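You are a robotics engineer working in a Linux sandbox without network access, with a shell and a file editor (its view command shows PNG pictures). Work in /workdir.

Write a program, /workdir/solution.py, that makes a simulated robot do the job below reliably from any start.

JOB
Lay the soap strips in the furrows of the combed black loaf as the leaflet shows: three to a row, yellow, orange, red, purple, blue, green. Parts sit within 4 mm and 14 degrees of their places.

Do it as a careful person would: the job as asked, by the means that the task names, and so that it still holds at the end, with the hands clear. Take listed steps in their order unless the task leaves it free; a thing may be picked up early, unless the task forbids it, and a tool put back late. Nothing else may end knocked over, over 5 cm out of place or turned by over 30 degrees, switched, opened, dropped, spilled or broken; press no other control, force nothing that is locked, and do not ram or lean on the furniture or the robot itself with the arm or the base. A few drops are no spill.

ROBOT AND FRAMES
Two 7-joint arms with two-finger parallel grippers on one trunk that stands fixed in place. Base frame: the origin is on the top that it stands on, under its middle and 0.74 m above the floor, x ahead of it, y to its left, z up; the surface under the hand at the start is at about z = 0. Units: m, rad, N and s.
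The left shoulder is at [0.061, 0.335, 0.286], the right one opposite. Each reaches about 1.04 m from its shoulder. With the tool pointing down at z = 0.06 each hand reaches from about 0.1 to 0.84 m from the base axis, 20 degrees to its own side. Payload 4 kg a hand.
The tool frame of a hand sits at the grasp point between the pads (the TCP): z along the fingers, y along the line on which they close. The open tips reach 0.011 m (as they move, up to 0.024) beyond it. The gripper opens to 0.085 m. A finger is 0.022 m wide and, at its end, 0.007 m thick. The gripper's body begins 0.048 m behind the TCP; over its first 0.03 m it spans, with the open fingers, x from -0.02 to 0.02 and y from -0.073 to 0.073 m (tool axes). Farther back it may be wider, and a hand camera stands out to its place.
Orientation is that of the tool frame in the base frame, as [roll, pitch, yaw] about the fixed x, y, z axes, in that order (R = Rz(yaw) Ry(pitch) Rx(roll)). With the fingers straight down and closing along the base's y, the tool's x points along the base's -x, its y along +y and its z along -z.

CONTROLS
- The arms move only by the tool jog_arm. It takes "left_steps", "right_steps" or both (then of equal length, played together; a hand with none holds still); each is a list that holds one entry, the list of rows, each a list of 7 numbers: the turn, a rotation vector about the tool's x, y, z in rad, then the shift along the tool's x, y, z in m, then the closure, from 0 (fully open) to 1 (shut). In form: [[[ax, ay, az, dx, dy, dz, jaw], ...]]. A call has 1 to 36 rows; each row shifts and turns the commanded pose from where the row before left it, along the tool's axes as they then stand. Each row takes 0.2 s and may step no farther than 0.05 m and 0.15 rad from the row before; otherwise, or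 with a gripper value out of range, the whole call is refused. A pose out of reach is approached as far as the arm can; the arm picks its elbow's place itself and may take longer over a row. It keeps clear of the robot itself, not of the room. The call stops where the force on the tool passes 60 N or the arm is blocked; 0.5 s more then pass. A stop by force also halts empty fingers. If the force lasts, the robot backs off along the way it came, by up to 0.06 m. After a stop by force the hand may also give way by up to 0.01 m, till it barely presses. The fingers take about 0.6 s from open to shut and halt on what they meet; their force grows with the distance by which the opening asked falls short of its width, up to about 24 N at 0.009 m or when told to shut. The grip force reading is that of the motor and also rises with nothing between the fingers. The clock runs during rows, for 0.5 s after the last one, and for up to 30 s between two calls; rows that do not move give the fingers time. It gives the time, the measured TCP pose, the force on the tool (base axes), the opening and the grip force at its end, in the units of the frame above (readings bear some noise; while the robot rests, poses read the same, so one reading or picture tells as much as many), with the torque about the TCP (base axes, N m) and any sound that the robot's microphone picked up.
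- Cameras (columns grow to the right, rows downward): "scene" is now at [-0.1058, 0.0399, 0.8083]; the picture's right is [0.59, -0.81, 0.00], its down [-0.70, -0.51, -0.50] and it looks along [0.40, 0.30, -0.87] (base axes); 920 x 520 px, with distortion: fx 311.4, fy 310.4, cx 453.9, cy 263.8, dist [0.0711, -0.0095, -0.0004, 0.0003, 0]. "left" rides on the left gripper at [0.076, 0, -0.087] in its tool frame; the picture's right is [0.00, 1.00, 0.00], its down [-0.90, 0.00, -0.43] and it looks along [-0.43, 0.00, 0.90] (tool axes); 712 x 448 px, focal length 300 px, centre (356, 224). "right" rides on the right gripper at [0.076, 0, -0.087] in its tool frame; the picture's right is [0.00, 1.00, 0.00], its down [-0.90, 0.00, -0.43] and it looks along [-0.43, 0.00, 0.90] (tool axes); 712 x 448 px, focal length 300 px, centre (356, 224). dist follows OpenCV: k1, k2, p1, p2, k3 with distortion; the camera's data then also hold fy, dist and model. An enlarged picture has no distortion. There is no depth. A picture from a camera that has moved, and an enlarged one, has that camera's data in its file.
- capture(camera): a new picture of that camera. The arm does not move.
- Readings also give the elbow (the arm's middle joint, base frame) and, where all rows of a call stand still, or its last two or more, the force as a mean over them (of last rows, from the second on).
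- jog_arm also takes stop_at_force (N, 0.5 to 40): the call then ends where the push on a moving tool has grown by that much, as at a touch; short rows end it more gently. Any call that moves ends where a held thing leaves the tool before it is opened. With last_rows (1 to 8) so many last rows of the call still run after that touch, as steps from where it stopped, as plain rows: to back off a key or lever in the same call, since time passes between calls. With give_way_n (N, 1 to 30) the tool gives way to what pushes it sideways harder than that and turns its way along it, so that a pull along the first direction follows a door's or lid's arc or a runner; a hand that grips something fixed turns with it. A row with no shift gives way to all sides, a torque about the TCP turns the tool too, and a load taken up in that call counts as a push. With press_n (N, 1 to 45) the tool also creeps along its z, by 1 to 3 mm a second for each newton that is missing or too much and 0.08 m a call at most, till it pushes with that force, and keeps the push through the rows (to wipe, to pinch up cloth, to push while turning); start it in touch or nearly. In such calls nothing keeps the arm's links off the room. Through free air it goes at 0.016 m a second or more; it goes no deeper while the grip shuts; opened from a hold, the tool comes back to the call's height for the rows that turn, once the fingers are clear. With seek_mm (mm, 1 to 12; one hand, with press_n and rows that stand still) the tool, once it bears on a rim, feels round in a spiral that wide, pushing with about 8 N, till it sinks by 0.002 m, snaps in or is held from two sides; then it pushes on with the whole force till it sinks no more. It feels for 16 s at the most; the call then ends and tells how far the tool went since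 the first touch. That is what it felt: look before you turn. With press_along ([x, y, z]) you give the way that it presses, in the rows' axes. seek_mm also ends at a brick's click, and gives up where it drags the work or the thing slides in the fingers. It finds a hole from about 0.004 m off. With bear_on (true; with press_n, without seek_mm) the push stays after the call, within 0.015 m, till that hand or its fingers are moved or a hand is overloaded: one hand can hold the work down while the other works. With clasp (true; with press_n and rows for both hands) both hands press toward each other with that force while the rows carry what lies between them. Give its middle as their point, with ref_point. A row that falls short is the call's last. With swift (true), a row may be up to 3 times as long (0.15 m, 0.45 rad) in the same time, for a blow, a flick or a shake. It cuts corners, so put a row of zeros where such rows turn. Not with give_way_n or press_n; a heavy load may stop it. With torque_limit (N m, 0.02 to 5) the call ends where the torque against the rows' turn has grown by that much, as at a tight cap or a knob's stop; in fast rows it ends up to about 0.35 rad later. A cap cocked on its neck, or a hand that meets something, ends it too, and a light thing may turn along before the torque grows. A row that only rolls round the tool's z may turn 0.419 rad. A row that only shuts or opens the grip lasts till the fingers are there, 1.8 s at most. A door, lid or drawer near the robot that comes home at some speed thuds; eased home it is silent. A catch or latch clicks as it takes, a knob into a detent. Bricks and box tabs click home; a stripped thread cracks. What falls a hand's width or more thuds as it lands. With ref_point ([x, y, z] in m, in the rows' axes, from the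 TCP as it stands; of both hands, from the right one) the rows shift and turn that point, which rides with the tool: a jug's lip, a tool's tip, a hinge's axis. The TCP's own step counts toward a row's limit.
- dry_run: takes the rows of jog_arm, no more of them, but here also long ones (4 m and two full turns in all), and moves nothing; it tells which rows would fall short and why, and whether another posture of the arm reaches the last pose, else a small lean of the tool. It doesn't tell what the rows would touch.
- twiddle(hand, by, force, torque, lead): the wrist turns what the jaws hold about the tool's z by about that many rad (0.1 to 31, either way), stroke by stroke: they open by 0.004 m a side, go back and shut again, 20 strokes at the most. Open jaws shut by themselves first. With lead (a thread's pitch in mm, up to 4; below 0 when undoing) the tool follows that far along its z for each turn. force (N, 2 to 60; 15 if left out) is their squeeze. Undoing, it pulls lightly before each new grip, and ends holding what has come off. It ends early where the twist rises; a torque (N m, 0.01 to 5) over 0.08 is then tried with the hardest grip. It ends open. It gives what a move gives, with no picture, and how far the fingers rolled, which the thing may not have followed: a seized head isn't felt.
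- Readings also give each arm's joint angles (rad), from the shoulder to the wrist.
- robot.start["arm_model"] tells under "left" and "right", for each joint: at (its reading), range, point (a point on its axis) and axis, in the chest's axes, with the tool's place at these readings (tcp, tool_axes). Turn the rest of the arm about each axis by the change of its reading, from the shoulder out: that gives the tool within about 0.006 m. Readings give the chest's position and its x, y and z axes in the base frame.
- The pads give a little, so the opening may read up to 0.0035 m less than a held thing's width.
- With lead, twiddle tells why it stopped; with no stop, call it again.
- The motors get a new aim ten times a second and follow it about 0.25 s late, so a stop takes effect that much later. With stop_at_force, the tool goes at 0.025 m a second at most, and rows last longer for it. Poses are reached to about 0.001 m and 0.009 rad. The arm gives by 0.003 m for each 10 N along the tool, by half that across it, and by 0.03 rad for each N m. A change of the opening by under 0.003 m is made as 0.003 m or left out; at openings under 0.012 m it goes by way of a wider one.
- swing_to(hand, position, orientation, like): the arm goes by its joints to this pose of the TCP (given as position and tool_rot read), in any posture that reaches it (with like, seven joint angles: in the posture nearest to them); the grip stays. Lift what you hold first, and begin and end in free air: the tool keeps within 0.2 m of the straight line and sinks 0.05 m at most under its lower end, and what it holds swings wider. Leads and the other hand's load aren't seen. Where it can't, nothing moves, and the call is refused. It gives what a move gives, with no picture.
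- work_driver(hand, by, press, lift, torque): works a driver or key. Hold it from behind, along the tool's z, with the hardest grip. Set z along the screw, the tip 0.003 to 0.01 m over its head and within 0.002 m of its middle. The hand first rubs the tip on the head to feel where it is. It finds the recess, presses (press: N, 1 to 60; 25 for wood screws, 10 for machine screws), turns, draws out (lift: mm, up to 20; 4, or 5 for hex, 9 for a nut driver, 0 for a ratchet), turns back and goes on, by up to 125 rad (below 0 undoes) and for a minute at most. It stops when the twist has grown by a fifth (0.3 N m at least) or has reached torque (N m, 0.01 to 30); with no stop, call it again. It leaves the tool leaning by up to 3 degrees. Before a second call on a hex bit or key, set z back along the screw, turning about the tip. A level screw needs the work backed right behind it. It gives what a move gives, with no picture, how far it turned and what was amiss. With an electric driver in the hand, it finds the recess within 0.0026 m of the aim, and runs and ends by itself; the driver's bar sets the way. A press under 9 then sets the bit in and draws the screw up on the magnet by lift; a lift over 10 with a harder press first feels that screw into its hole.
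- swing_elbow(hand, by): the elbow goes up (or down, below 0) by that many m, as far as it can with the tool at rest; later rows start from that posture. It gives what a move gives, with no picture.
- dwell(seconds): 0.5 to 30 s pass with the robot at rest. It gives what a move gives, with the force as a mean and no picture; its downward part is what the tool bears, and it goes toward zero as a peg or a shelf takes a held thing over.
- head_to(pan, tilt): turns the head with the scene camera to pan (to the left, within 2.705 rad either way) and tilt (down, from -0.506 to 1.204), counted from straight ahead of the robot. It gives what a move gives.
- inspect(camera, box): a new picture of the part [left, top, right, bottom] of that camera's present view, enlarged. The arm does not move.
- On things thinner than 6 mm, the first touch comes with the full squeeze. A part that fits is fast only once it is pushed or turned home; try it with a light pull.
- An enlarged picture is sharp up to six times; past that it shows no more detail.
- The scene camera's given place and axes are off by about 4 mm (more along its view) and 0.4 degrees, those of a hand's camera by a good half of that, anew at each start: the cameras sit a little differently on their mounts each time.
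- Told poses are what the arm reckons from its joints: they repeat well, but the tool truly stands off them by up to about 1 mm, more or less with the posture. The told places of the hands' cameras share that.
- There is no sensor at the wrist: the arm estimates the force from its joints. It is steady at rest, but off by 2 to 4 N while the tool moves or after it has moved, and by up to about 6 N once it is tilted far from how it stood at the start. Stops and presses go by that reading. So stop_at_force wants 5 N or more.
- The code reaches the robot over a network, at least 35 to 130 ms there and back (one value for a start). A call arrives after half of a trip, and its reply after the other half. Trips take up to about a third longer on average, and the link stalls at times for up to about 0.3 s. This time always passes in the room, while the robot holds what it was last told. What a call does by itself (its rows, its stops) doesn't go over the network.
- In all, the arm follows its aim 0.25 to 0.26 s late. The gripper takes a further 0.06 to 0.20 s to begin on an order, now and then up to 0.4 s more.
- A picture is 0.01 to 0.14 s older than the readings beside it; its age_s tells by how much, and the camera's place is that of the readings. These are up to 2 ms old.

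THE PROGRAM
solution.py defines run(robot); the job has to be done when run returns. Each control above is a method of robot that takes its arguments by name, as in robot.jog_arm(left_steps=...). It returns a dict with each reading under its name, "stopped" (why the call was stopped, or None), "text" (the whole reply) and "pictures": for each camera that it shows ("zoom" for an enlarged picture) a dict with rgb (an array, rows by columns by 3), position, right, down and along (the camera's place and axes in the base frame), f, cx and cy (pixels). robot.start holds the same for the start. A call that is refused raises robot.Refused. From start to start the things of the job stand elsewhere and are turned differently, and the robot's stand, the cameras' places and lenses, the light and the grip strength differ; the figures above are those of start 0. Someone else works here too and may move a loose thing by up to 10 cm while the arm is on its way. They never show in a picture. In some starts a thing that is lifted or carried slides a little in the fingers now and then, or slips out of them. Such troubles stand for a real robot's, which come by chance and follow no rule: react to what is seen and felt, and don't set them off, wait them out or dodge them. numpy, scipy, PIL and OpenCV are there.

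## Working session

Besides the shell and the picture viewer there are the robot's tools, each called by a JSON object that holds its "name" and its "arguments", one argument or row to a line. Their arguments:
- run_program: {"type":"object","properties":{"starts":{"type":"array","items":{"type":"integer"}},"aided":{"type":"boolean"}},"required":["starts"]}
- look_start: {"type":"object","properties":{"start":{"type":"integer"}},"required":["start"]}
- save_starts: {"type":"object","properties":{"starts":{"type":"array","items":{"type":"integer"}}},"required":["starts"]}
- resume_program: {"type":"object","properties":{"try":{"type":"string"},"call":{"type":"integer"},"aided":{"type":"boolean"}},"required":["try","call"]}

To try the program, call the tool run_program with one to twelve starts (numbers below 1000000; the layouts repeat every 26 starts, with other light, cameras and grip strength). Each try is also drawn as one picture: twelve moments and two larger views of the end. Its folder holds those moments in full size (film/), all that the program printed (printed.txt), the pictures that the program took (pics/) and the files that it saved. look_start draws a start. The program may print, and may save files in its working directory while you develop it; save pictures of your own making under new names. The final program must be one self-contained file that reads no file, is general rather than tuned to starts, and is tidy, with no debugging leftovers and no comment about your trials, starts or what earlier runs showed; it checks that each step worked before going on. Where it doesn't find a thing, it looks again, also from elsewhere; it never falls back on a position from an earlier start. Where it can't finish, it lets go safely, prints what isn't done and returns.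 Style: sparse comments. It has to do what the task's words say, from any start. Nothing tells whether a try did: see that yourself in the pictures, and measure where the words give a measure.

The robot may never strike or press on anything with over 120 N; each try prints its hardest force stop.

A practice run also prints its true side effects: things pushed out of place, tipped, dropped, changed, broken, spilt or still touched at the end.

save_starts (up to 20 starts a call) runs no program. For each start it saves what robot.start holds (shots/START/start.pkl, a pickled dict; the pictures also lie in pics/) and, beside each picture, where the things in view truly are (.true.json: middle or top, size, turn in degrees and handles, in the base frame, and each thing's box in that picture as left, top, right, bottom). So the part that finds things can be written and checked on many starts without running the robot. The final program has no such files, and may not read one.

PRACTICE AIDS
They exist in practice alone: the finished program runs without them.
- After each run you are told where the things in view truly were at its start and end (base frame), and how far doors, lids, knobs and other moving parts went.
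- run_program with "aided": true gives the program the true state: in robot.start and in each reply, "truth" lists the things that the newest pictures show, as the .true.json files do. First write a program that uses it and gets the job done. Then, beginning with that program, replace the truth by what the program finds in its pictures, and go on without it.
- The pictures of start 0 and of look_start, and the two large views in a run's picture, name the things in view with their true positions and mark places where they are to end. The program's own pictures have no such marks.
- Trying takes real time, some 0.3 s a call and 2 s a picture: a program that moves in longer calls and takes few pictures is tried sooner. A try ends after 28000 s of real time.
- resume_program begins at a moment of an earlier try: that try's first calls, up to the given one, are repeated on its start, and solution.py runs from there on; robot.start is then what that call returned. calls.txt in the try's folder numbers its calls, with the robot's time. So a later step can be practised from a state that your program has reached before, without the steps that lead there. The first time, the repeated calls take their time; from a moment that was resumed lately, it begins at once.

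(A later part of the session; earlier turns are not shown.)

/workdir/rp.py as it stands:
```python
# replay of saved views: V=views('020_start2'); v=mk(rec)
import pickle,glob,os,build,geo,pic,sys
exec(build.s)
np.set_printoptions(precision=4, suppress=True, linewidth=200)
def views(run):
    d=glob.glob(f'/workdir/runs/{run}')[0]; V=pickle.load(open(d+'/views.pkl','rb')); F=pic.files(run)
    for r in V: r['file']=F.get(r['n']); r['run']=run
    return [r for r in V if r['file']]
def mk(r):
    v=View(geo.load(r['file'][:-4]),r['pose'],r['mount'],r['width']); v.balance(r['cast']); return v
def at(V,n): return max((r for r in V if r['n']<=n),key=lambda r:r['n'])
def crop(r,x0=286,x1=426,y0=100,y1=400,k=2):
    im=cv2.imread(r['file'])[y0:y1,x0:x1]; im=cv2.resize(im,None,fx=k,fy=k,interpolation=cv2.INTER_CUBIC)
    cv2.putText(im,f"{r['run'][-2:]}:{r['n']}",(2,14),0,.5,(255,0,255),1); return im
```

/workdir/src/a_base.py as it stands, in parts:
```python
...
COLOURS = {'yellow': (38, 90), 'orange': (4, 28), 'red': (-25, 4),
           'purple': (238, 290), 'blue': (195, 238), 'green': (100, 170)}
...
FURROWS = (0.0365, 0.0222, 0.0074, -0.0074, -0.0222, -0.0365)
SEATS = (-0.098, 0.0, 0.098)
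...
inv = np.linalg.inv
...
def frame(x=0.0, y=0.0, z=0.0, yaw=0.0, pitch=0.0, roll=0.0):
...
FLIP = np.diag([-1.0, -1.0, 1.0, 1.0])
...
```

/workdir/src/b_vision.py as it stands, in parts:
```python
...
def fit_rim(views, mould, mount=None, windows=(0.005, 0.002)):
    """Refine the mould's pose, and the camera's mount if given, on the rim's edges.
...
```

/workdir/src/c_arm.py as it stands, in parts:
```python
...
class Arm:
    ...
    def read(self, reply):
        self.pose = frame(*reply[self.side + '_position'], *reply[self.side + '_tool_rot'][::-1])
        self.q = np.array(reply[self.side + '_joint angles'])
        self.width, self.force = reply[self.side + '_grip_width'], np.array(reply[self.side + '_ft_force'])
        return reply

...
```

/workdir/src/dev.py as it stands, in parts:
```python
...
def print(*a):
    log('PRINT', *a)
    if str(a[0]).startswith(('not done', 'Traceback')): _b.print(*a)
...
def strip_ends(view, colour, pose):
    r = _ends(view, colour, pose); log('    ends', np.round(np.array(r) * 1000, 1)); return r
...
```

```bash
cd /workdir && cat > t.py <<'E'
from rp import *
ims=[]
for run in ('020_start2','020_start14','020_start8'):
    V=views(run); H=[r for r in V if r['held'] is not None and r['box'] is None and r['pose'][2,3]>.14]
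    print(run,len(V),len(H))
    for r in H[::max(1,len(H)//8)][:8]:
        ims.append(crop(r,316,396,125,385,2))
rows=[np.hstack(ims[i:i+12]) for i in (0,12)]
cv2.imwrite('v/a.png',np.vstack(rows))
E
python t.py
```

```text
020_start2 140 23
020_start14 207 18
020_start8 156 17
```

View /workdir/v/a.png

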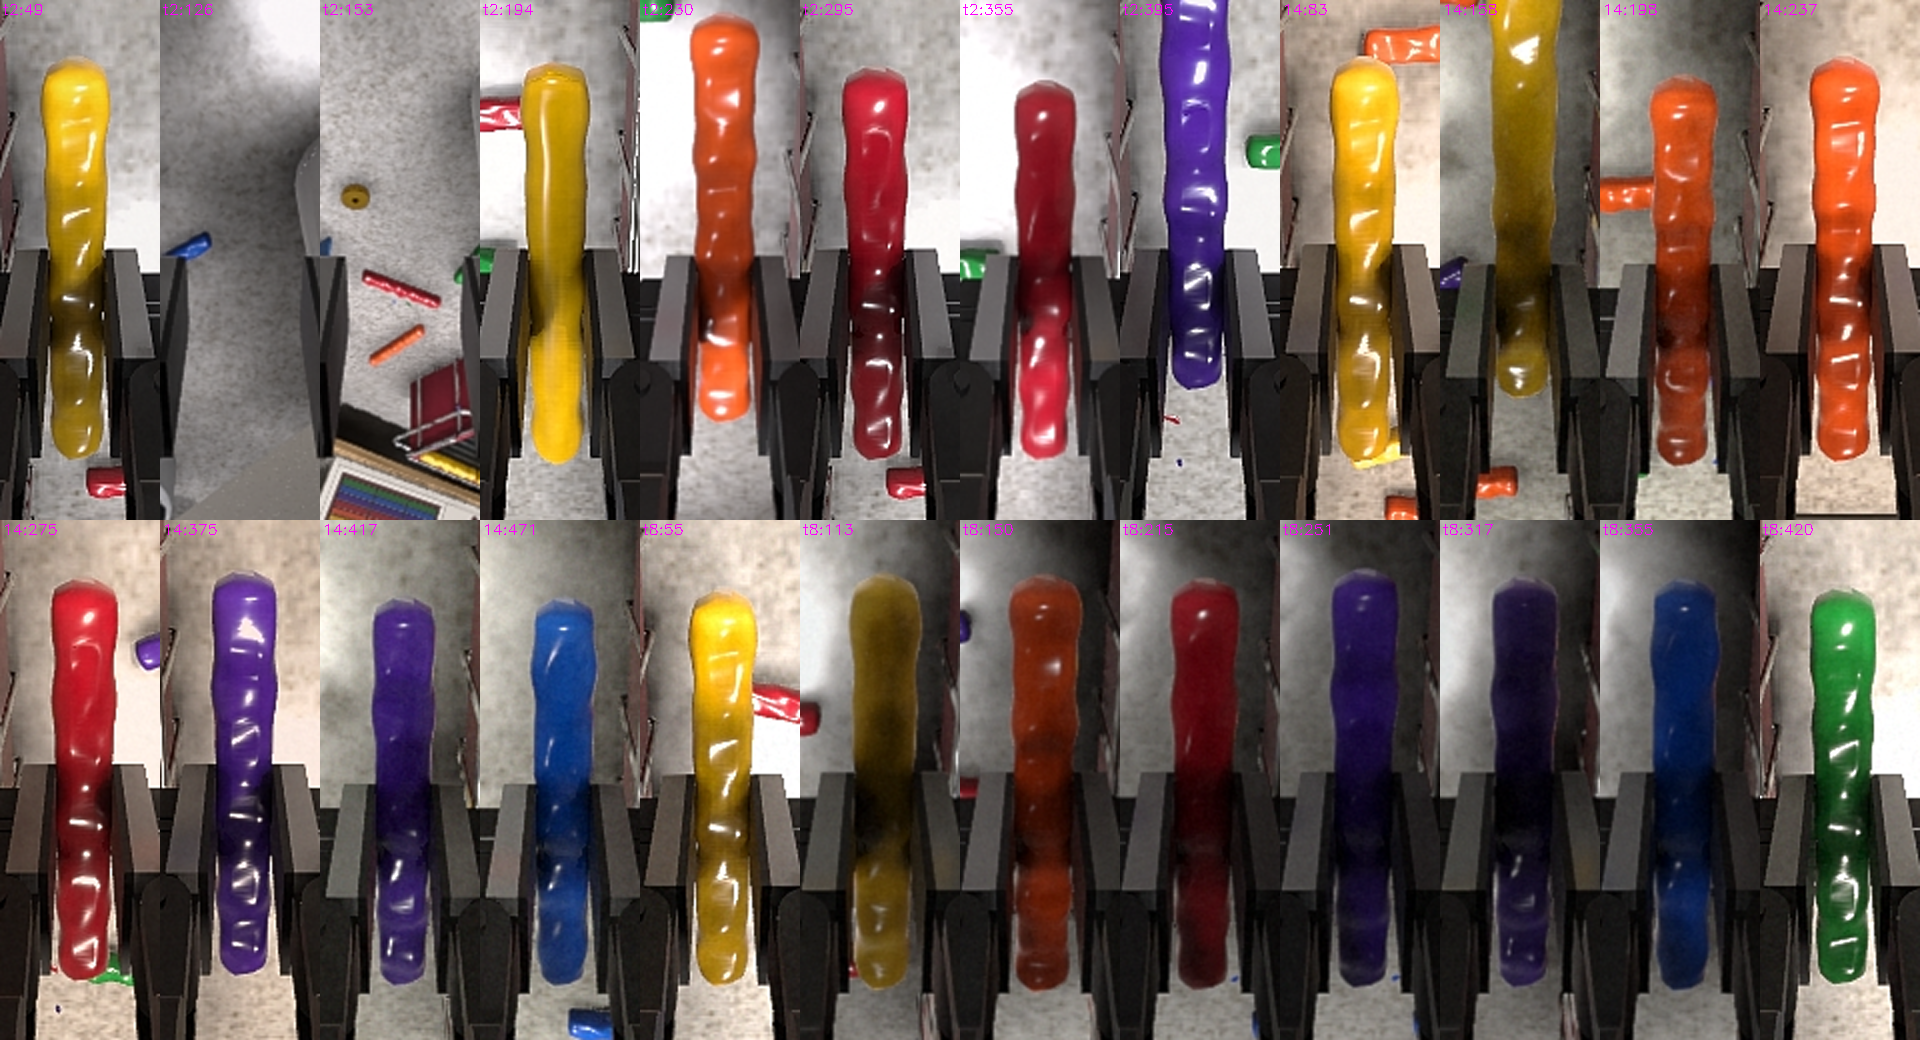

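```bash
cd /workdir && cat > t.py <<'E'
from rp import *
import re
rows=[]
def col(t): return t['name'].split()[0].split('_')[0]
for run in ('020_start2','020_start14','020_start8','020_start3'):
    try: V=views(run)
    except Exception as e: print(run,e); continue
    log=open(f'runs/{run}/log.txt').read().split('\n')
    for i,r in enumerate(V):
        if r['held'] is None or r['box'] is not None or r['pose'][2,3]>.06: continue
        P=r['pose']@r['held']
        if P[:3,0]@r['pose'][:3,0]<0: P=P@FLIP
        P[2,3]=0
        T=[t for t in r['truth'] if np.linalg.norm(t['centre'][:2]-P[:2,3])<.01]
        if not T or i+3>=len(V): continue
        t=T[0]; c=[k for k in COLOURS if k in t['name']][0]
        g=(inv(P)@np.r_[t['centre'],1])[0]
        v=mk(r); f,b=strip_ends(v,c,P)
        if V[i+2]['held'] is None or V[i+2]['pose'][2,3]<.11: continue
        j=V[i+3]; G=V[i+2]
        new=[s for s in j['laid'] if s not in r['laid']]
        if not new: continue
        s=new[0]; y0={'2':.081,'8':.081}.get(run.split('start')[1])
        seat=j['mould']@frame(FURROWS[s[0]],SEATS[s[1]])
        T2=[u for u in j['truth'] if u['name']==t['name']]; T1=[u for u in G['truth'] if u['name']==t['name']]
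        if not T2 or not T1: continue
        sg=np.sign(G['pose'][1,0])
        y0=round((j['mould'][1,3]-.081)/.05)*.05+.081
        e=(T2[0]['centre'][1]-y0-SEATS[s[1]])*sg; e1=(T1[0]['centre'][1]-y0-SEATS[s[1]])*sg
        inh=(inv(G['pose'])@np.r_[T1[0]['centre'],1])[0]-G['held'][0,3]
        f2,b2=strip_ends(mk(V[i+1]),c,V[i+1]['pose']@V[i+1]['held'])
        rows.append((run[-2:],r['side'][0],c,s,np.round(np.array([g,f-g,b-g,inh,f2,b2,e1,e])*1000,1),int(sg)))
        print(*rows[-1])
A=np.array([r[4] for r in rows]); print('hoverfit-err front-err rear-err inhand f2 b2 before after'); print(np.nanmedian(A,0), 1.48*np.nanmedian(abs(A-np.nanmedian(A,0)),0))
print(V[5]['truth'][0])
E
python t.py
```

```text
t2 l yellow (0, 0) [ 1.  -0.6 -0.4 -0.6  0.2  0.4 -1.   2. ] -1
t2 r yellow (0, 1) [  -0.1   -0.5   -0.1 -100.8    0.4    0.2 -100.  -100. ] 1
t2 l yellow (0, 2) [   0.8   -1.2   -2.4 -198.3    0.8   -0.6 -198.  -198. ] 1
t2 l orange (1, 0) [ -0.7   0.1  -0.1 266.9  -0.2  -0.2 266.  266. ] 1
t2 r orange (1, 1) [ 0.7 -1.1 -0.3 -0.1 -0.   0.4  1.   1. ] 1
t2 l orange (1, 2) [-0.5 -0.5  0.1 97.  -0.   0.2 97.  97. ] -1
t2 l red (2, 0) [-1.2 -0.8  1.4 -0.8 -0.6  1.4 -0.   1. ] -1
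t2 r red (2, 1) [ -0.5  -0.7   1.3 -99.4  -0.8   1.2 -99.  -99. ] 1
t2 r red (2, 2) [  -1.4   -0.2    1.  -197.8   -0.6    0.8 -197.  -197. ] 1
t2 r purple (3, 0) [ -0.9  -0.9   0.7 254.2  -0.6   0.8 254.  254. ] 1
t2 l purple (3, 1) [   0.4   -0.8    1.  -157.6   -0.8    0.8 -156.  -156. ] -1
t2 r purple (3, 2) [-0.6 -1.2  1.  -0.5 -0.6  1.2 -0.  -0. ] 1
t2 r blue (4, 0) [ -1.5  -0.3   0.7 -58.4  -0.4   0.2 -59.  -59. ] 1
t2 r blue (4, 1) [-1.6 -0.4  1.   0.5 -0.6  0.8  1.  -1. ] -1
t2 l blue (4, 2) [-1.2 -0.2  1.2 96.  -0.4  0.6 97.  97. ] -1
t2 l green (5, 0) [-0.3 -1.1  1.3 -0.1 -1.2  0.4 -0.   2. ] -1
14 l yellow (0, 0) [  -0.     0.2    0.2 -165.    -0.8   -2.  -164.  -164. ] -1
14 l yellow (0, 1) [-0.4 -0.2  0.6  0.4 -0.2  0.6  1.   1. ] -1
14 r yellow (0, 2) [  1.7  -1.3  -0.9 -99.3   0.2   0.8 -99.  -99. ] 1
14 r orange (1, 0) [-0.3  0.7  0.7 -0.3  0.6  1.  -1.  -1. ] 1
14 r orange (1, 1) [  0.7  -0.7  -0.1 -98.2  -0.    1.  -99.  -99. ] 1
14 l orange (1, 2) [  0.1   0.1  -0.1 196.1  -0.8   0.2 197.  197. ] -1
14 l red (2, 0) [-0.3 -0.9  1.7 -0.3 -1.   1.4 -1.  -1. ] -1
14 l red (2, 1) [-0.4 -0.6  1.6 96.3 -0.8  1.2 97.  97. ] -1
14 l red (2, 2) [  0.6  -0.4   1.6 194.1  -1.    1.4 195.  195. ] -1
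14 l purple (3, 0) [   1.5   -2.3    0.1 -223.    -0.6    1.4 -221.  -221. ] -1
14 l purple (3, 1) [  -0.7   -1.3    1.3 -125.1   -1.     1.4 -123.  -123. ] -1
14 r purple (3, 2) [ 1.  -1.2  0.6 -0.2 -1.   1.2 -0.  -1. ] 1
14 r blue (4, 0) [ 1.7 -1.9  0.1 22.6 -0.6  1.6 20.  20. ] 1
14 r blue (4, 1) [ 1.1 -1.3  0.7 -0.4 -1.   1.6  0.   0. ] 1
14 r blue (4, 2) [  0.1  -1.3   0.3 -97.8  -0.4   1.4 -98.  -98. ] 1
t8 l yellow (0, 0) [-0.4  1.   1.   0.  -0.6  0.2 -0.  -0. ] -1
t8 l yellow (0, 1) [ 1.3 -0.5  0.3 98.3 -0.2  0.4 98.  98. ] -1
t8 r yellow (0, 2) [   1.    -1.     0.4 -196.8   -0.     0.8 -196.  -196. ] 1
t8 r orange (1, 0) [-1.   0.6  0.6 -0.5 -0.   0.4  0.  -1. ] 1
t8 r orange (1, 1) [  0.7  -0.7   0.5 -98.5   0.2   0.6 -99.  -99. ] 1
t8 r orange (1, 2) [   0.2   -0.     1.2 -197.6   -0.2    0.6 -197.  -197. ] 1
t8 r red (2, 0) [  -0.1   -0.9    1.5 -246.1   -0.6    2.  -248.  -248. ] 1
t8 r red (2, 1) [   1.    -1.     1.2 -343.    -0.6    1.8 -346.  -346. ] 1
t8 r purple (3, 0) [ 1.4 -1.   1.  -0.4 -0.2  1.8  0.  -1. ] 1
t8 r purple (3, 1) [  0.2  -1.    1.  -98.2  -0.6   1.6 -99.  -99. ] 1
t8 r purple (3, 2) [  -0.1   -0.5    1.3 -198.3   -1.2    1.4 -197.  -197. ] 1
t8 r blue (4, 0) [ 0.1 -0.9  0.5 -0.5 -0.4  1.4 -1.  -2. ] 1
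t8 r blue (4, 1) [  -1.     0.6    1.6 -100.    -0.6    1.2 -100.  -100. ] 1
t8 l blue (4, 2) [   1.6   -1.2    0.6 -197.3   -0.8    1.  -198.  -198. ] 1
t8 l green (5, 0) [ 0.1 -0.9  1.1  0.4 -1.   1.   1.  -0. ] -1
t3 l yellow (0, 0) [  1.   -0.6  -0.2 -64.8  -0.2   0.4 -65.  -65. ] -1
t3 l yellow (0, 1) [-1.7  0.3  0.7 34.  -0.4  0.2 33.  33. ] -1
t3 l yellow (0, 2) [-0.9  0.3  1.1  0.1 -0.4  0.2  0.   0. ] -1
t3 l orange (1, 0) [   1.6   -0.8   -0.  -248.2   -0.4    0.4 -249.  -249. ] -1
t3 l orange (1, 1) [-1.   0.6 -0.8 -0.2 -0.  -0.2  0.   0. ] 1
t3 l orange (1, 2) [-1.6 -0.   0.4 97.6  0.6  0.2 98.  98. ] -1
t3 l purple (3, 0) [   0.5   -1.7    0.9 -244.9   -1.     1.8 -245.  -245. ] -1
t3 l purple (3, 1) [   1.1   -1.5    1.1 -147.4   -1.2    1.2 -147.  -147. ] -1
t3 l blue (4, 0) [  -0.    -1.4    1.4 -122.1   -1.2    1.8 -120.  -120. ] -1
t3 l blue (4, 1) [ -0.9  -1.1   1.3 -23.2  -1.    1.2 -22.  -22. ] -1
t3 l blue (4, 2) [-0.  -1.2  0.4  0.3 -0.6  1.   0.   0. ] -1
hoverfit-err front-err rear-err inhand f2 b2 before after
[ 0.  -0.8  0.7 -0.6 -0.6  0.8 -1.  -1. ] [  1.036   0.592   0.74  144.448   0.592   0.592 145.04  145.04 ]
{'name': 'yellow soap strip', 'centre': [0.256, 0.248, 0.007], 'size': [0.095, 0.013, 0.015], 'yaw': 1.0, 'tilt': 0, 'foot_top_z': [0.0, 0.015]}
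```

```bash
cd /workdir && python - <<'E'
s=open('t.py').read()
s=s.replace("T2=[u for u in j['truth'] if u['name']==t['name']]; T1=[u for u in G['truth'] if u['name']==t['name']]","T2,T1=([u for u in X['truth'] if u['name']==t['name'] and np.linalg.norm(u['centre'][:2]-seat[:2,3])<.02] for X in (j,G))")
s=s.replace("print(*rows[-1])","print(*rows[-1],T1[0]['centre'][2],T1[0]['tilt'],T2[0]['centre'][2],T2[0]['tilt'],round((T2[0]['centre'][0]-.389-FURROWS[s[0]])*1000,1),round((T1[0]['centre'][0]-.389-FURROWS[s[0]])*1000,1))")
open('t.py','w').write(s)
E
python t.py
```

```text
t2 l yellow (0, 0) [ 1.  -0.6 -0.4 -0.6  0.2  0.4 -1.   2. ] -1 0.103 1 0.099 0 0.5 -0.5
t2 r yellow (0, 1) [-0.1 -0.5 -0.1  0.2  0.4  0.2  1.   1. ] 1 0.102 0 0.099 0 0.5 -0.5
t2 l yellow (0, 2) [ 0.8 -1.2 -2.4  1.7  0.8 -0.6  2.   2. ] 1 0.103 180 0.099 180 0.5 0.5
t2 l orange (1, 0) [-0.7  0.1 -0.1  0.3 -0.2 -0.2  0.   0. ] 1 0.108 1 0.099 0 -0.2 0.8
t2 r orange (1, 1) [ 0.7 -1.1 -0.3 -0.1 -0.   0.4  1.   1. ] 1 0.109 0 0.099 0 -0.2 -0.2
t2 l orange (1, 2) [-0.5 -0.5  0.1  0.  -0.   0.2  0.  -2. ] -1 0.108 0 0.099 0 -0.2 -0.2
t2 l red (2, 0) [-1.2 -0.8  1.4 -0.8 -0.6  1.4 -0.   1. ] -1 0.108 1 0.099 0 0.6 -1.4
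t2 r red (2, 1) [-0.5 -0.7  1.3 -1.3 -0.8  1.2 -1.  -1. ] 1 0.109 0 0.099 0 0.6 0.6
t2 r red (2, 2) [-1.4 -0.2  1.  -0.8 -0.6  0.8 -0.  -0. ] 1 0.109 0 0.099 0 -0.4 0.6
t2 r purple (3, 0) [-0.9 -0.9  0.7 -0.9 -0.6  0.8  0.  -1. ] 1 0.109 0 0.099 0 0.4 -0.6
t2 l purple (3, 1) [ 0.4 -0.8  1.  -0.5 -0.8  0.8 -1.  -1. ] -1 0.107 1 0.099 0 0.4 -1.6
t2 r purple (3, 2) [-0.6 -1.2  1.  -0.5 -0.6  1.2 -0.  -0. ] 1 0.109 1 0.099 0 -0.6 -0.6
t2 r blue (4, 0) [-1.5 -0.3  0.7 -0.3 -0.4  0.2  0.  -1. ] 1 0.108 0 0.099 0 0.2 0.2
t2 r blue (4, 1) [-1.6 -0.4  1.   0.5 -0.6  0.8  1.  -1. ] -1 0.11 0 0.099 0 0.2 0.2
t2 l blue (4, 2) [-1.2 -0.2  1.2 -1.  -0.4  0.6  0.  -1. ] -1 0.109 0 0.099 0 0.2 -0.8
t2 l green (5, 0) [-0.3 -1.1  1.3 -0.1 -1.2  0.4 -0.   2. ] -1 0.108 0 0.099 0 -0.5 -0.5
14 l yellow (0, 0) [-0.   0.2  0.2  1.3 -0.8 -2.   2.   1. ] -1 0.103 0 0.099 0 0.5 -0.5
14 l yellow (0, 1) [-0.4 -0.2  0.6  0.4 -0.2  0.6  1.   1. ] -1 0.104 1 0.099 0 0.5 -0.5
14 r yellow (0, 2) [ 1.7 -1.3 -0.9 -0.3  0.2  0.8 -0.  -1. ] 1 0.104 1 0.099 0 0.5 -0.5
14 r orange (1, 0) [-0.3  0.7  0.7 -0.3  0.6  1.  -1.  -1. ] 1 0.108 0 0.099 0 -0.2 -0.2
14 r orange (1, 1) [ 0.7 -0.7 -0.1 -0.2 -0.   1.  -1.   0. ] 1 0.108 0 0.099 0 -0.2 -0.2
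14 l orange (1, 2) [ 0.1  0.1 -0.1  0.1 -0.8  0.2  1.  -2. ] -1 0.108 1 0.099 0 -0.2 -0.2
14 l red (2, 0) [-0.3 -0.9  1.7 -0.3 -1.   1.4 -1.  -1. ] -1 0.108 1 0.099 0 -0.4 -0.4
14 l red (2, 1) [-0.4 -0.6  1.6 -0.6 -0.8  1.2 -0.  -1. ] -1 0.109 0 0.099 0 -0.4 -0.4
14 l red (2, 2) [ 0.6 -0.4  1.6 -0.9 -1.   1.4  0.  -2. ] -1 0.109 0 0.099 0 -0.4 0.6
14 l purple (3, 0) [ 1.5 -2.3  0.1  0.1 -0.6  1.4  1.  -0. ] -1 0.109 0 0.099 0 0.4 -0.6
14 l purple (3, 1) [-0.7 -1.3  1.3 -0.6 -1.   1.4 -0.  -0. ] -1 0.109 0 0.099 0 0.4 -0.6
14 r purple (3, 2) [ 1.  -1.2  0.6 -0.2 -1.   1.2 -0.  -1. ] 1 0.109 0 0.099 0 -0.6 -1.6
14 r blue (4, 0) [ 1.7 -1.9  0.1 -0.6 -0.6  1.6 -1.  -2. ] 1 0.109 1 0.099 0 0.2 -0.8
14 r blue (4, 1) [ 1.1 -1.3  0.7 -0.4 -1.   1.6  0.   0. ] 1 0.108 1 0.099 0 0.2 0.2
14 r blue (4, 2) [ 0.1 -1.3  0.3  0.1 -0.4  1.4 -0.  -0. ] 1 0.108 0 0.099 0 0.2 0.2
t8 l yellow (0, 0) [-0.4  1.   1.   0.  -0.6  0.2 -0.  -0. ] -1 0.103 0 0.099 0 0.5 -0.5
t8 l yellow (0, 1) [ 1.3 -0.5  0.3  0.3 -0.2  0.4 -0.   1. ] -1 0.104 0 0.099 0 0.5 -0.5
t8 r yellow (0, 2) [ 1.  -1.   0.4 -0.8 -0.   0.8 -0.  -1. ] 1 0.102 0 0.099 0 0.5 0.5
t8 r orange (1, 0) [-1.   0.6  0.6 -0.5 -0.   0.4  0.  -1. ] 1 0.108 0 0.099 0 0.8 -0.2
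t8 r orange (1, 1) [ 0.7 -0.7  0.5 -0.5  0.2  0.6 -1.   0. ] 1 0.108 0 0.099 0 -0.2 0.8
t8 r orange (1, 2) [ 0.2 -0.   1.2 -0.6 -0.2  0.6 -0.  -0. ] 1 0.109 0 0.099 0 -0.2 -1.2
t8 r red (2, 0) [-0.1 -0.9  1.5 -0.8 -0.6  2.  -1.  -4. ] 1 0.108 0 0.104 6 0.6 0.6
t8 r red (2, 1) [ 1.  -1.   1.2 -1.3 -0.6  1.8 -2.  -1. ] 1 0.107 1 0.099 0 0.6 0.6
t8 r purple (3, 0) [ 1.4 -1.   1.  -0.4 -0.2  1.8  0.  -1. ] 1 0.111 1 0.099 0 -0.6 -0.6
t8 r purple (3, 1) [ 0.2 -1.   1.  -0.3 -0.6  1.6 -1.  -1. ] 1 0.108 1 0.099 0 -0.6 -0.6
t8 r purple (3, 2) [-0.1 -0.5  1.3 -0.3 -1.2  1.4  1.  -0. ] 1 0.108 0 0.099 0 0.4 -0.6
t8 r blue (4, 0) [ 0.1 -0.9  0.5 -0.5 -0.4  1.4 -1.  -2. ] 1 0.108 0 0.099 0 0.2 0.2
t8 r blue (4, 1) [-1.   0.6  1.6 -1.  -0.6  1.2 -1.  -1. ] 1 0.109 0 0.099 0 0.2 0.2
t8 l blue (4, 2) [ 1.6 -1.2  0.6 -0.3 -0.8  1.  -1.  -1. ] 1 0.109 0 0.099 0 0.2 0.2
t8 l green (5, 0) [ 0.1 -0.9  1.1  0.4 -1.   1.   1.  -0. ] -1 0.109 0 0.099 0 -0.5 -1.5
t3 l yellow (0, 0) [ 1.  -0.6 -0.2 -0.1 -0.2  0.4 -1.   0. ] -1 0.102 0 0.099 0 0.5 -0.5
t3 l yellow (0, 1) [-1.7  0.3  0.7  0.1 -0.4  0.2 -1.   1. ] -1 0.103 1 0.099 0 0.5 -0.5
t3 l yellow (0, 2) [-0.9  0.3  1.1  0.1 -0.4  0.2  0.   0. ] -1 0.103 0 0.099 0 0.5 -0.5
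t3 l orange (1, 0) [ 1.6 -0.8 -0.  -0.2 -0.4  0.4 -1.   1. ] -1 0.109 0 0.099 0 -0.2 -0.2
t3 l orange (1, 1) [-1.   0.6 -0.8 -0.2 -0.  -0.2  0.   0. ] 1 0.108 0 0.099 0 -0.2 -0.2
t3 l orange (1, 2) [-1.6 -0.   0.4 -0.3  0.6  0.2  0.  -2. ] -1 0.108 1 0.099 0 -0.2 -0.2
t3 l purple (3, 0) [ 0.5 -1.7  0.9 -0.2 -1.   1.8  0.   0. ] -1 0.108 1 0.099 0 0.4 -0.6
t3 l purple (3, 1) [ 1.1 -1.5  1.1 -0.3 -1.2  1.2 -0.  -0. ] -1 0.108 1 0.099 0 -0.6 -0.6
t3 l blue (4, 0) [-0.  -1.4  1.4  0.9 -1.2  1.8  1.   0. ] -1 0.109 0 0.099 0 0.2 -0.8
t3 l blue (4, 1) [-0.9 -1.1  1.3 -0.1 -1.   1.2  1.  -1. ] -1 0.108 0 0.099 0 -0.8 -0.8
t3 l blue (4, 2) [-0.  -1.2  0.4  0.3 -0.6  1.   0.   0. ] -1 0.109 0 0.099 0 -0.8 0.2
hoverfit-err front-err rear-err inhand f2 b2 before after
[ 0.  -0.8  0.7 -0.3 -0.6  0.8  0.   0. ] [1.036 0.592 0.74  0.444 0.592 0.592 1.48  1.48 ]
{'name': 'yellow soap strip', 'centre': [0.256, 0.248, 0.007], 'size': [0.095, 0.013, 0.015], 'yaw': 1.0, 'tilt': 0, 'foot_top_z': [0.0, 0.015]}
```

```bash
cd /workdir && sed -n 50,58p runs/020_start2/calls.txt | cut -c1-250; python - <<'E'
s=open('t.py').read()
i=s.index("        rows.append(")
s=s[:i]+'''        vg=mk(G); m,_,ex,ag=fit_rim([vg],G['mould'],windows=(.004,.002)); m0=fit_rim([mk(V[i+1])],G['mould'],windows=(.004,.002))[0]
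        fr,re_=strip_ends(vg,c,G['pose']@G['held'])
        sl=(fr+re_)/2 if abs(fr-re_)<.003 else fr if abs(fr-re_)<.006 else 0
        st=m@frame(FURROWS[s[0]],SEATS[s[1]]); st0=m0@frame(FURROWS[s[0]],SEATS[s[1]])
        cor=(st[1,3]-(G['pose']@G['held']@frame(sl))[1,3])*sg
        rows.append((run[-2:],r['side'][0],c,s,np.round(np.array([inh,(st0[1,3]-y0-SEATS[s[1]])*sg,(st[1,3]-y0-SEATS[s[1]])*sg,sl,cor,e1,e1+cor,e,e-e1-cor])*1000,1),int(sg)))
        print(*rows[-1])
A=np.array([r[4] for r in rows]); print('inhand mouldgate mouldgoal slide corr before predicted after jump'); print(np.nanmean(A,0), np.nanstd(A,0))
'''
open('t.py','w').write(s)
E
python t.py
```

```text
50 84.6 s jog_arm
51 84.7 s capture
52 85.8 s jog_arm
53 86.9 s jog_arm
54 87.9 s jog_arm
55 89.1 s jog_arm
56 90.8 s jog_arm
57 90.9 s capture
58 91.2 s dry_run
t2 l yellow (0, 0) [-0.6 -0.1  0.7 -0.3  1.5 -1.   0.5  2.   1.5] -1
t2 r yellow (0, 1) [ 0.2  0.5  0.6  0.  -0.3  1.   0.7  1.   0.3] 1
t2 l yellow (0, 2) [ 1.7  0.1 -0.2  0.  -0.5  2.   1.5  2.   0.5] 1
t2 l orange (1, 0) [ 0.3 -1.   0.5  0.4  0.5  0.   0.5  0.  -0.5] 1
t2 r orange (1, 1) [-0.1  0.5  0.5  0.  -0.6  1.   0.4  1.   0.6] 1
t2 l orange (1, 2) [ 0.  -0.6 -2.5  0.5 -3.   0.  -3.  -2.   1. ] -1
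t2 l red (2, 0) [-0.8  0.5  0.6  0.3 -0.5 -0.  -0.5  1.   1.5] -1
t2 r red (2, 1) [-1.3  0.5  0.5  0.   0.1 -1.  -0.9 -1.  -0.1] 1
t2 r red (2, 2) [-0.8  0.7  0.8  0.  -0.  -0.  -0.  -0.   0. ] 1
t2 r purple (3, 0) [-0.9  0.3  0.2  0.7 -1.4  0.  -1.4 -1.   0.4] 1
t2 l purple (3, 1) [-0.5 -0.5 -0.5  0.2 -0.2 -1.  -1.2 -1.   0.2] -1
t2 r purple (3, 2) [-0.5  0.7  0.7  0.   0.2 -0.   0.2 -0.  -0.2] 1
t2 r blue (4, 0) [-0.3  0.4  0.2  0.8 -0.9  0.  -0.9 -1.  -0.1] 1
t2 r blue (4, 1) [ 0.5 -0.5 -0.4  0.2 -1.1  1.  -0.1 -1.  -0.9] -1
t2 l blue (4, 2) [-1.   0.8 -0.5  0.4 -1.8  0.  -1.8 -1.   0.8] -1
t2 l green (5, 0) [-0.1  0.5  0.7 -0.3  0.9 -0.   0.9  2.   1.1] -1
14 l yellow (0, 0) [ 1.3  0.2 -0.2  0.6 -1.5  2.   0.5  1.   0.5] -1
14 l yellow (0, 1) [ 0.4  0.3  0.5  0.  -0.1  1.   0.9  1.   0.1] -1
14 r yellow (0, 2) [-0.3  0.3  0.   0.  -0.3 -0.  -0.3 -1.  -0.7] 1
14 r orange (1, 0) [-0.3 -0.2 -0.2  0.4  0.  -1.  -1.  -1.  -0. ] 1
14 r orange (1, 1) [-0.2 -0.2 -0.2  0.   0.6 -1.  -0.4  0.   0.4] 1
14 l orange (1, 2) [ 0.1  0.8 -1.9  0.7 -3.5  1.  -2.5 -2.   0.5] -1
14 l red (2, 0) [-0.3  0.3  0.1  0.2  0.6 -1.  -0.4 -1.  -0.6] -1
14 l red (2, 1) [-0.6  0.3  0.3  0.2 -0.6 -0.  -0.6 -1.  -0.4] -1
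14 l red (2, 2) [-0.9  0.9 -1.7  0.4 -2.9  0.  -2.9 -2.   0.9] -1
14 l purple (3, 0) [ 0.1 -0.1  0.2  0.2 -0.9  1.   0.1 -0.  -0.1] -1
14 l purple (3, 1) [-0.6  0.3  0.3  0.5 -0.8 -0.  -0.8 -0.   0.8] -1
14 r purple (3, 2) [-0.2  0.5 -0.   0.  -0.2 -0.  -0.2 -1.  -0.8] 1
14 r blue (4, 0) [-0.6 -1.  -0.4  0.7 -0.6 -1.  -1.6 -2.  -0.4] 1
14 r blue (4, 1) [-0.4 -0.5 -0.5  0.  -0.9  0.  -0.9  0.   0.9] 1
14 r blue (4, 2) [ 0.1 -0.  -0.1  0.   0.1 -0.   0.1 -0.  -0.1] 1
t8 l yellow (0, 0) [ 0.  -0.4  0.1 -0.4  0.5 -0.   0.5 -0.  -0.5] -1
t8 l yellow (0, 1) [ 0.3 -0.   0.2 -0.2  0.8 -0.   0.8  1.   0.2] -1
t8 r yellow (0, 2) [-0.8  0.9  0.3  0.  -0.4 -0.  -0.4 -1.  -0.6] 1
t8 r orange (1, 0) [-0.5  0.5 -0.1  0.3 -1.   0.  -1.  -1.  -0. ] 1
t8 r orange (1, 1) [-0.5  0.2  0.2  0.   0.7 -1.  -0.3  0.   0.3] 1
t8 r orange (1, 2) [-0.6  0.7  0.2  0.  -0.4 -0.  -0.4 -0.   0.4] 1
t8 r red (2, 0) [-0.8  0.2 -3.   0.4 -3.3 -1.  -4.3 -4.   0.3] 1
t8 r red (2, 1) [-1.3  0.1  0.   0.   0.7 -2.  -1.3 -1.   0.3] 1
t8 r purple (3, 0) [-0.4 -0.9 -0.1  0.3 -0.8  0.  -0.8 -1.  -0.2] 1
t8 r purple (3, 1) [-0.3 -0.1 -0.1  0.   0.7 -1.  -0.3 -1.  -0.7] 1
t8 r purple (3, 2) [-0.3  0.8  0.3  0.  -1.   1.  -0.  -0.   0. ] 1
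t8 r blue (4, 0) [-0.5 -0.2 -0.2  0.5 -0.2 -1.  -1.2 -2.  -0.8] 1
t8 r blue (4, 1) [-1.  -0.3 -0.2  0.  -0.2 -1.  -1.2 -1.   0.2] 1
t8 l blue (4, 2) [-0.3 -0.  -0.2  0.   0.5 -1.  -0.5 -1.  -0.5] 1
t8 l green (5, 0) [ 0.4  0.4  0.5 -0.1 -0.   1.   1.  -0.  -1. ] -1
t3 l yellow (0, 0) [-0.1  0.  -0.2 -0.2  0.9 -1.  -0.1  0.   0.1] -1
t3 l yellow (0, 1) [ 0.1 -0.1  0.  -0.2  1.4 -1.   0.4  1.   0.6] -1
t3 l yellow (0, 2) [ 0.1  0.1 -0.4  0.4 -0.7  0.  -0.7  0.   0.7] -1
t3 l orange (1, 0) [-0.2 -0.3 -0.1 -0.1  0.8 -1.  -0.2  1.   1.2] -1
t3 l orange (1, 1) [-0.2 -0.   0.   0.  -0.2  0.  -0.2  0.   0.2] 1
t3 l orange (1, 2) [-0.3 -0.1 -2.8  0.3 -3.5  0.  -3.5 -2.   1.5] -1
t3 l purple (3, 0) [-0.2  0.  -0.1  0.  -0.3  0.  -0.3  0.   0.3] -1
t3 l purple (3, 1) [-0.3  0.   0.   0.5 -0.7 -0.  -0.7 -0.   0.7] -1
t3 l blue (4, 0) [ 0.9  0.1  0.1  0.9 -0.9  1.   0.1  0.  -0.1] -1
t3 l blue (4, 1) [-0.1  0.1  0.1  0.4 -1.4  1.  -0.4 -1.  -0.6] -1
t3 l blue (4, 2) [ 0.3  0.5  0.1  1.1 -0.7  0.  -0.7  0.   0.7] -1
inhand mouldgate mouldgoal slide corr before predicted after jump
[-0.2316  0.1211 -0.1281  0.1877 -0.4702 -0.0702 -0.5404 -0.3684  0.1719] [0.55   0.4518 0.7835 0.3146 1.1184 0.8135 1.0943 1.1181 0.6215]
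```

```bash
cd /workdir
ls runs/*/pics/*zoom*.png | awk -F/ '{print $2}' | uniq -c; python - <<'E'
import cv2,glob,numpy as np
F=sorted(glob.glob('/workdir/runs/021*/pics/*zoom.png'))+sorted(glob.glob('/workdir/runs/020_start2/pics/*zoom.png'))[:4]
ims=[cv2.imread(f) for f in F]; print([(f[14:],i.shape) for f,i in zip(F,ims)])
H=700
cv2.imwrite('/workdir/v/a.png',np.hstack([cv2.resize(i,(int(i.shape[1]*H/i.shape[0]),H)) for i in ims])[:,:2000])
E
```

```text
      8 003_start2
     13 005_start2
      3 007_start2
     34 008_start2
      7 010_start8
     35 011_start8
     13 016_start6
      6 020_start14
      6 020_start2
      4 020_start3
      2 020_start6
      6 020_start8
      1 021_start1
      1 021_start9
[('021_start1/pics/039_zoom.png', (448, 712, 3)), ('021_start9/pics/036_zoom.png', (448, 712, 3)), ('020_start2/pics/135_zoom.png', (448, 712, 3)), ('020_start2/pics/274_zoom.png', (448, 712, 3)), ('020_start2/pics/368_zoom.png', (448, 712, 3)), ('020_start2/pics/467_zoom.png', (448, 712, 3))]
```

View /workdir/v/a.png

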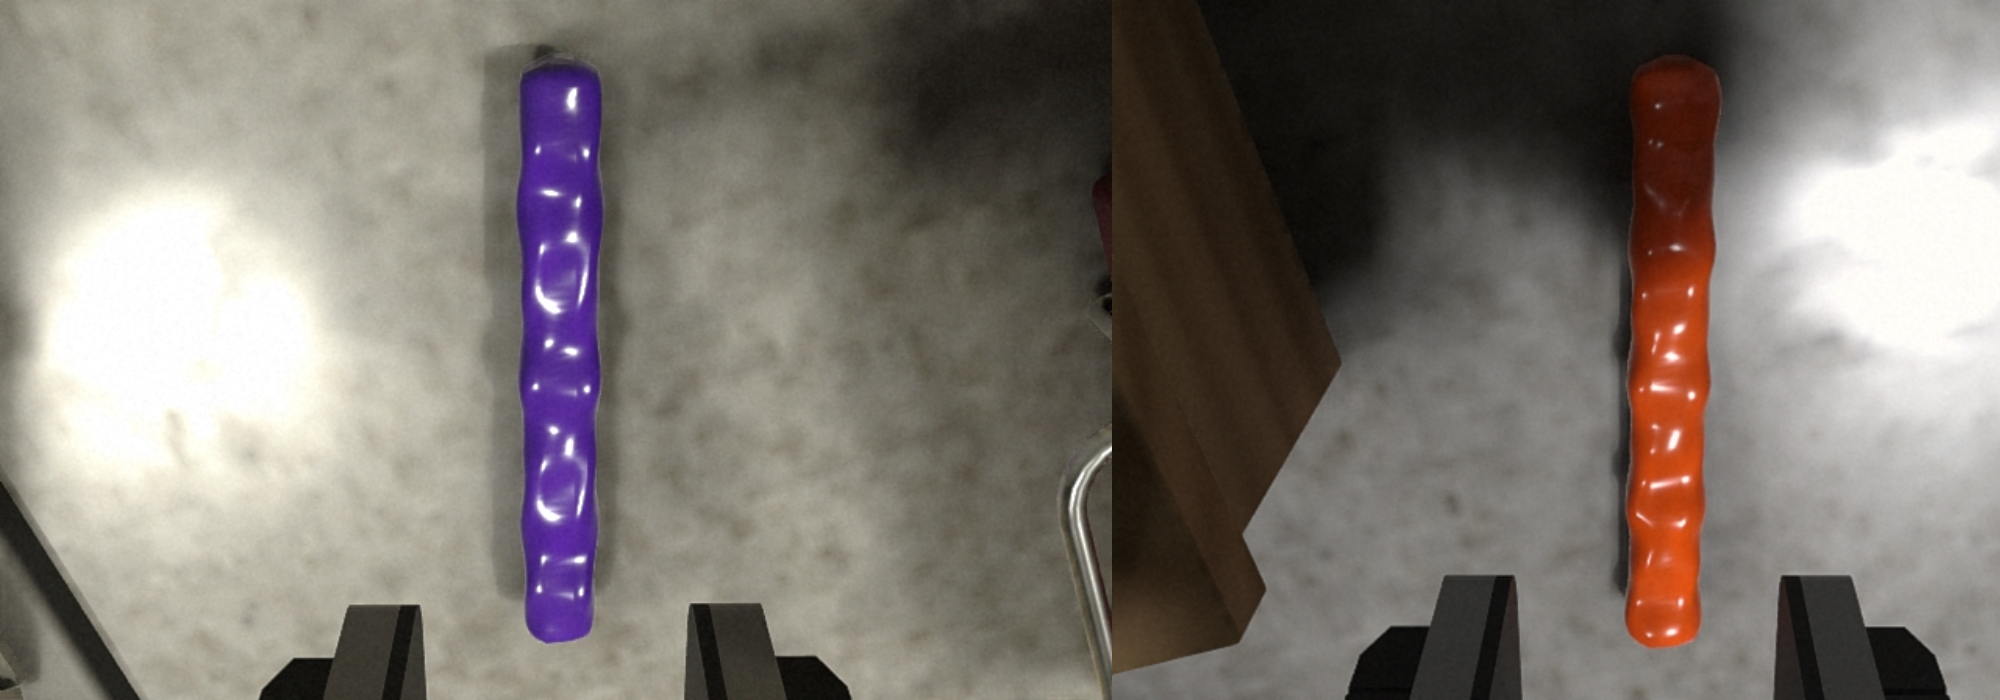

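```bash
cd /workdir && grep -n "judge (5, 1)" runs/020_start14/log.txt | head -2; awk '/judge \(4, 2\)/{f=1} f' runs/020_start14/log.txt | cut -c1-190 | head -60
```

```text
242:[ 557  745.3]   judge (5, 1) [1.6 nan]  mould [0.3876 0.0805] 0.24
[ 508  692.2]   judge (4, 2) [0.8 nan] true [1.4 0.2] z 0.099 yaw -90.0 tilt 0 mould [0.3884 0.0809] 0.31
[ 508  692.2]   -> True
[ 508  692.2] pick green(0.101,0.163,106)
[ 515  699.8]     ends [-1.   1.6]
[ 516  701.5]   -> <right direct=True gap=19 w=0.0128 at=0.000 p=0 r=0> held [ 0.0003 -0.0006] q [ 1.466  0.628 -0.028  1.614  0.021  0.899  0.363]
[ 516  701.5] lay <right direct=True gap=19 w=0.0128 at=0.000 p=0 r=0> (5, 0)
[ 519  704.0]     ends [-0.6  1.8]
[ 521  705.8]     ends [-0.   1.2]
[ 521  705.8]     release force [ 0.3 -1.3  0.4] z 0.1314 w 0.0128
[ 524  708.7]     ends [0.6 0.6]
[ 524  708.7]   judge (5, 0) [0.6 0.6]  mould [0.3874 0.0807] 0.16
[ 524  708.7]   -> True
[ 524  708.7] pick green(0.259,0.262,174)
[ 531  717.1]     ends [-1.6  1.8]
[ 532  718.9]   -> <right direct=False gap=24 w=0.0128 at=0.000 p=0 r=0> held [ 0. -0.] q [ 1.136  0.922 -0.258  1.038  0.227  1.203  1.672]
[ 532  718.9] set_down <right direct=False gap=24 w=0.0128 at=0.000 p=0 r=0>
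[ 536  723.3]     release force [-0.8 -0.7 -1.1] z 0.0314 w 0.0128
[ 539  726.1] pick green(0.239,0.201,180)
[ 546  732.3]     ends [-1.   1.4]
[ 547  734.1]   -> <right direct=True gap=30 w=0.0128 at=0.000 p=0 r=0> held [ 0.0002 -0.0008] q [ 1.082  0.787 -0.297  1.333  0.236  1.056  1.724]
[ 547  734.1] lay <right direct=True gap=30 w=0.0128 at=0.000 p=0 r=0> (5, 1)
[ 550  738.6]     ends [-0.8  2.2]
[ 552  740.3]     ends [1.2 nan]
[ 554  742.5]     release force [-0.8 -0.8 -0.5] z 0.1315 w 0.0128
[ 557  745.3]     ends [1.6 nan]
[ 557  745.3]   judge (5, 1) [1.6 nan]  mould [0.3876 0.0805] 0.24
[ 558  745.3]   -> True
[ 558  745.3] pick green(0.250,-0.206,-0)
[ 558  745.3] park right
[ 568  766.6]     ends [ 0.2 14.8]
[ 569  768.3]   -> <left direct=False gap=30 w=0.0128 at=0.000 p=0 r=0> held [ 0. -0.] q [ 1.21   0.77  -0.044  1.33   0.04   1.042 -1.257]
[ 569  768.3] set_down <left direct=False gap=30 w=0.0128 at=0.000 p=0 r=0>
[ 573  774.0]     release force [-0.7 -1.6  2.5] z 0.0314 w 0.0128
[ 576  776.8] pick green(0.239,0.021,60)
[ 583  783.0]     ends [ 0.4 15.6]
[ 584  784.7]   -> <left direct=False gap=23 w=0.0128 at=0.000 p=0 r=0> held [ 0. -0.] q [ 1.237  0.389  0.257  2.084 -0.157  0.681 -1.925]
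[ 584  784.7] set_down <left direct=False gap=23 w=0.0128 at=0.000 p=0 r=0>
[ 588  788.8]     release force [-0.1  1.6  0.2] z 0.0316 w 0.0128
[ 591  791.6] pick green(0.238,0.051,60)
[ 598  797.8]     ends [ 0.2 15.2]
[ 599  799.5]   -> <left direct=False gap=23 w=0.0128 at=0.000 p=0 r=0> held [ 0. -0.] q [ 1.229  0.349  0.288  2.155 -0.159  0.658 -1.876]
[ 599  799.5] set_down <left direct=False gap=23 w=0.0128 at=0.000 p=0 r=0>
[ 603  803.6]     release force [0.1 2.7 2.2] z 0.0316 w 0.0128
[ 606  806.5] pick green(0.239,0.051,60)
[ 613  812.6]     ends [ 0.4 15.2]
[ 614  814.4]   -> <left direct=False gap=23 w=0.0128 at=0.000 p=0 r=0> held [ 0. -0.] q [ 1.216  0.349  0.278  2.157 -0.157  0.653 -1.881]
[ 614  814.4] set_down <left direct=False gap=23 w=0.0128 at=0.000 p=0 r=0>
[ 618  818.4]     release force [-1.   0.5  1.7] z 0.0324 w 0.0128
[ 621  821.2] pick green(0.239,0.050,60)
[ 628  827.4]     ends [ 0.8 15.2]
[ 629  829.1]   -> <left direct=False gap=23 w=0.0128 at=0.000 p=0 r=0> held [ 0. -0.] q [ 1.236  0.347  0.298  2.161 -0.166  0.649 -1.857]
[ 629  829.1] set_down <left direct=False gap=23 w=0.0128 at=0.000 p=0 r=0>
[ 633  833.1]     release force [0.1 0.4 1.8] z 0.0312 w 0.0128
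[ 636  836.0] pick green(0.239,0.051,60)
[ 644  843.1]     ends [ 0.2 15. ]
[ 645  844.9]   -> <left direct=False gap=22 w=0.0128 at=0.000 p=0 r=0> held [ 0. -0.] q [ 1.251  0.351  0.325  2.161 -0.178  0.656 -1.847]
[ 645  844.9] set_down <left direct=False gap=22 w=0.0128 at=0.000 p=0 r=0>
[ 649  848.9]     release force [-0.1  0.2  2.5] z 0.0316 w 0.0128
[ 652  851.7] pick green(0.238,0.051,60)
[ 659  858.0]     ends [ 0.6 15.6]
```

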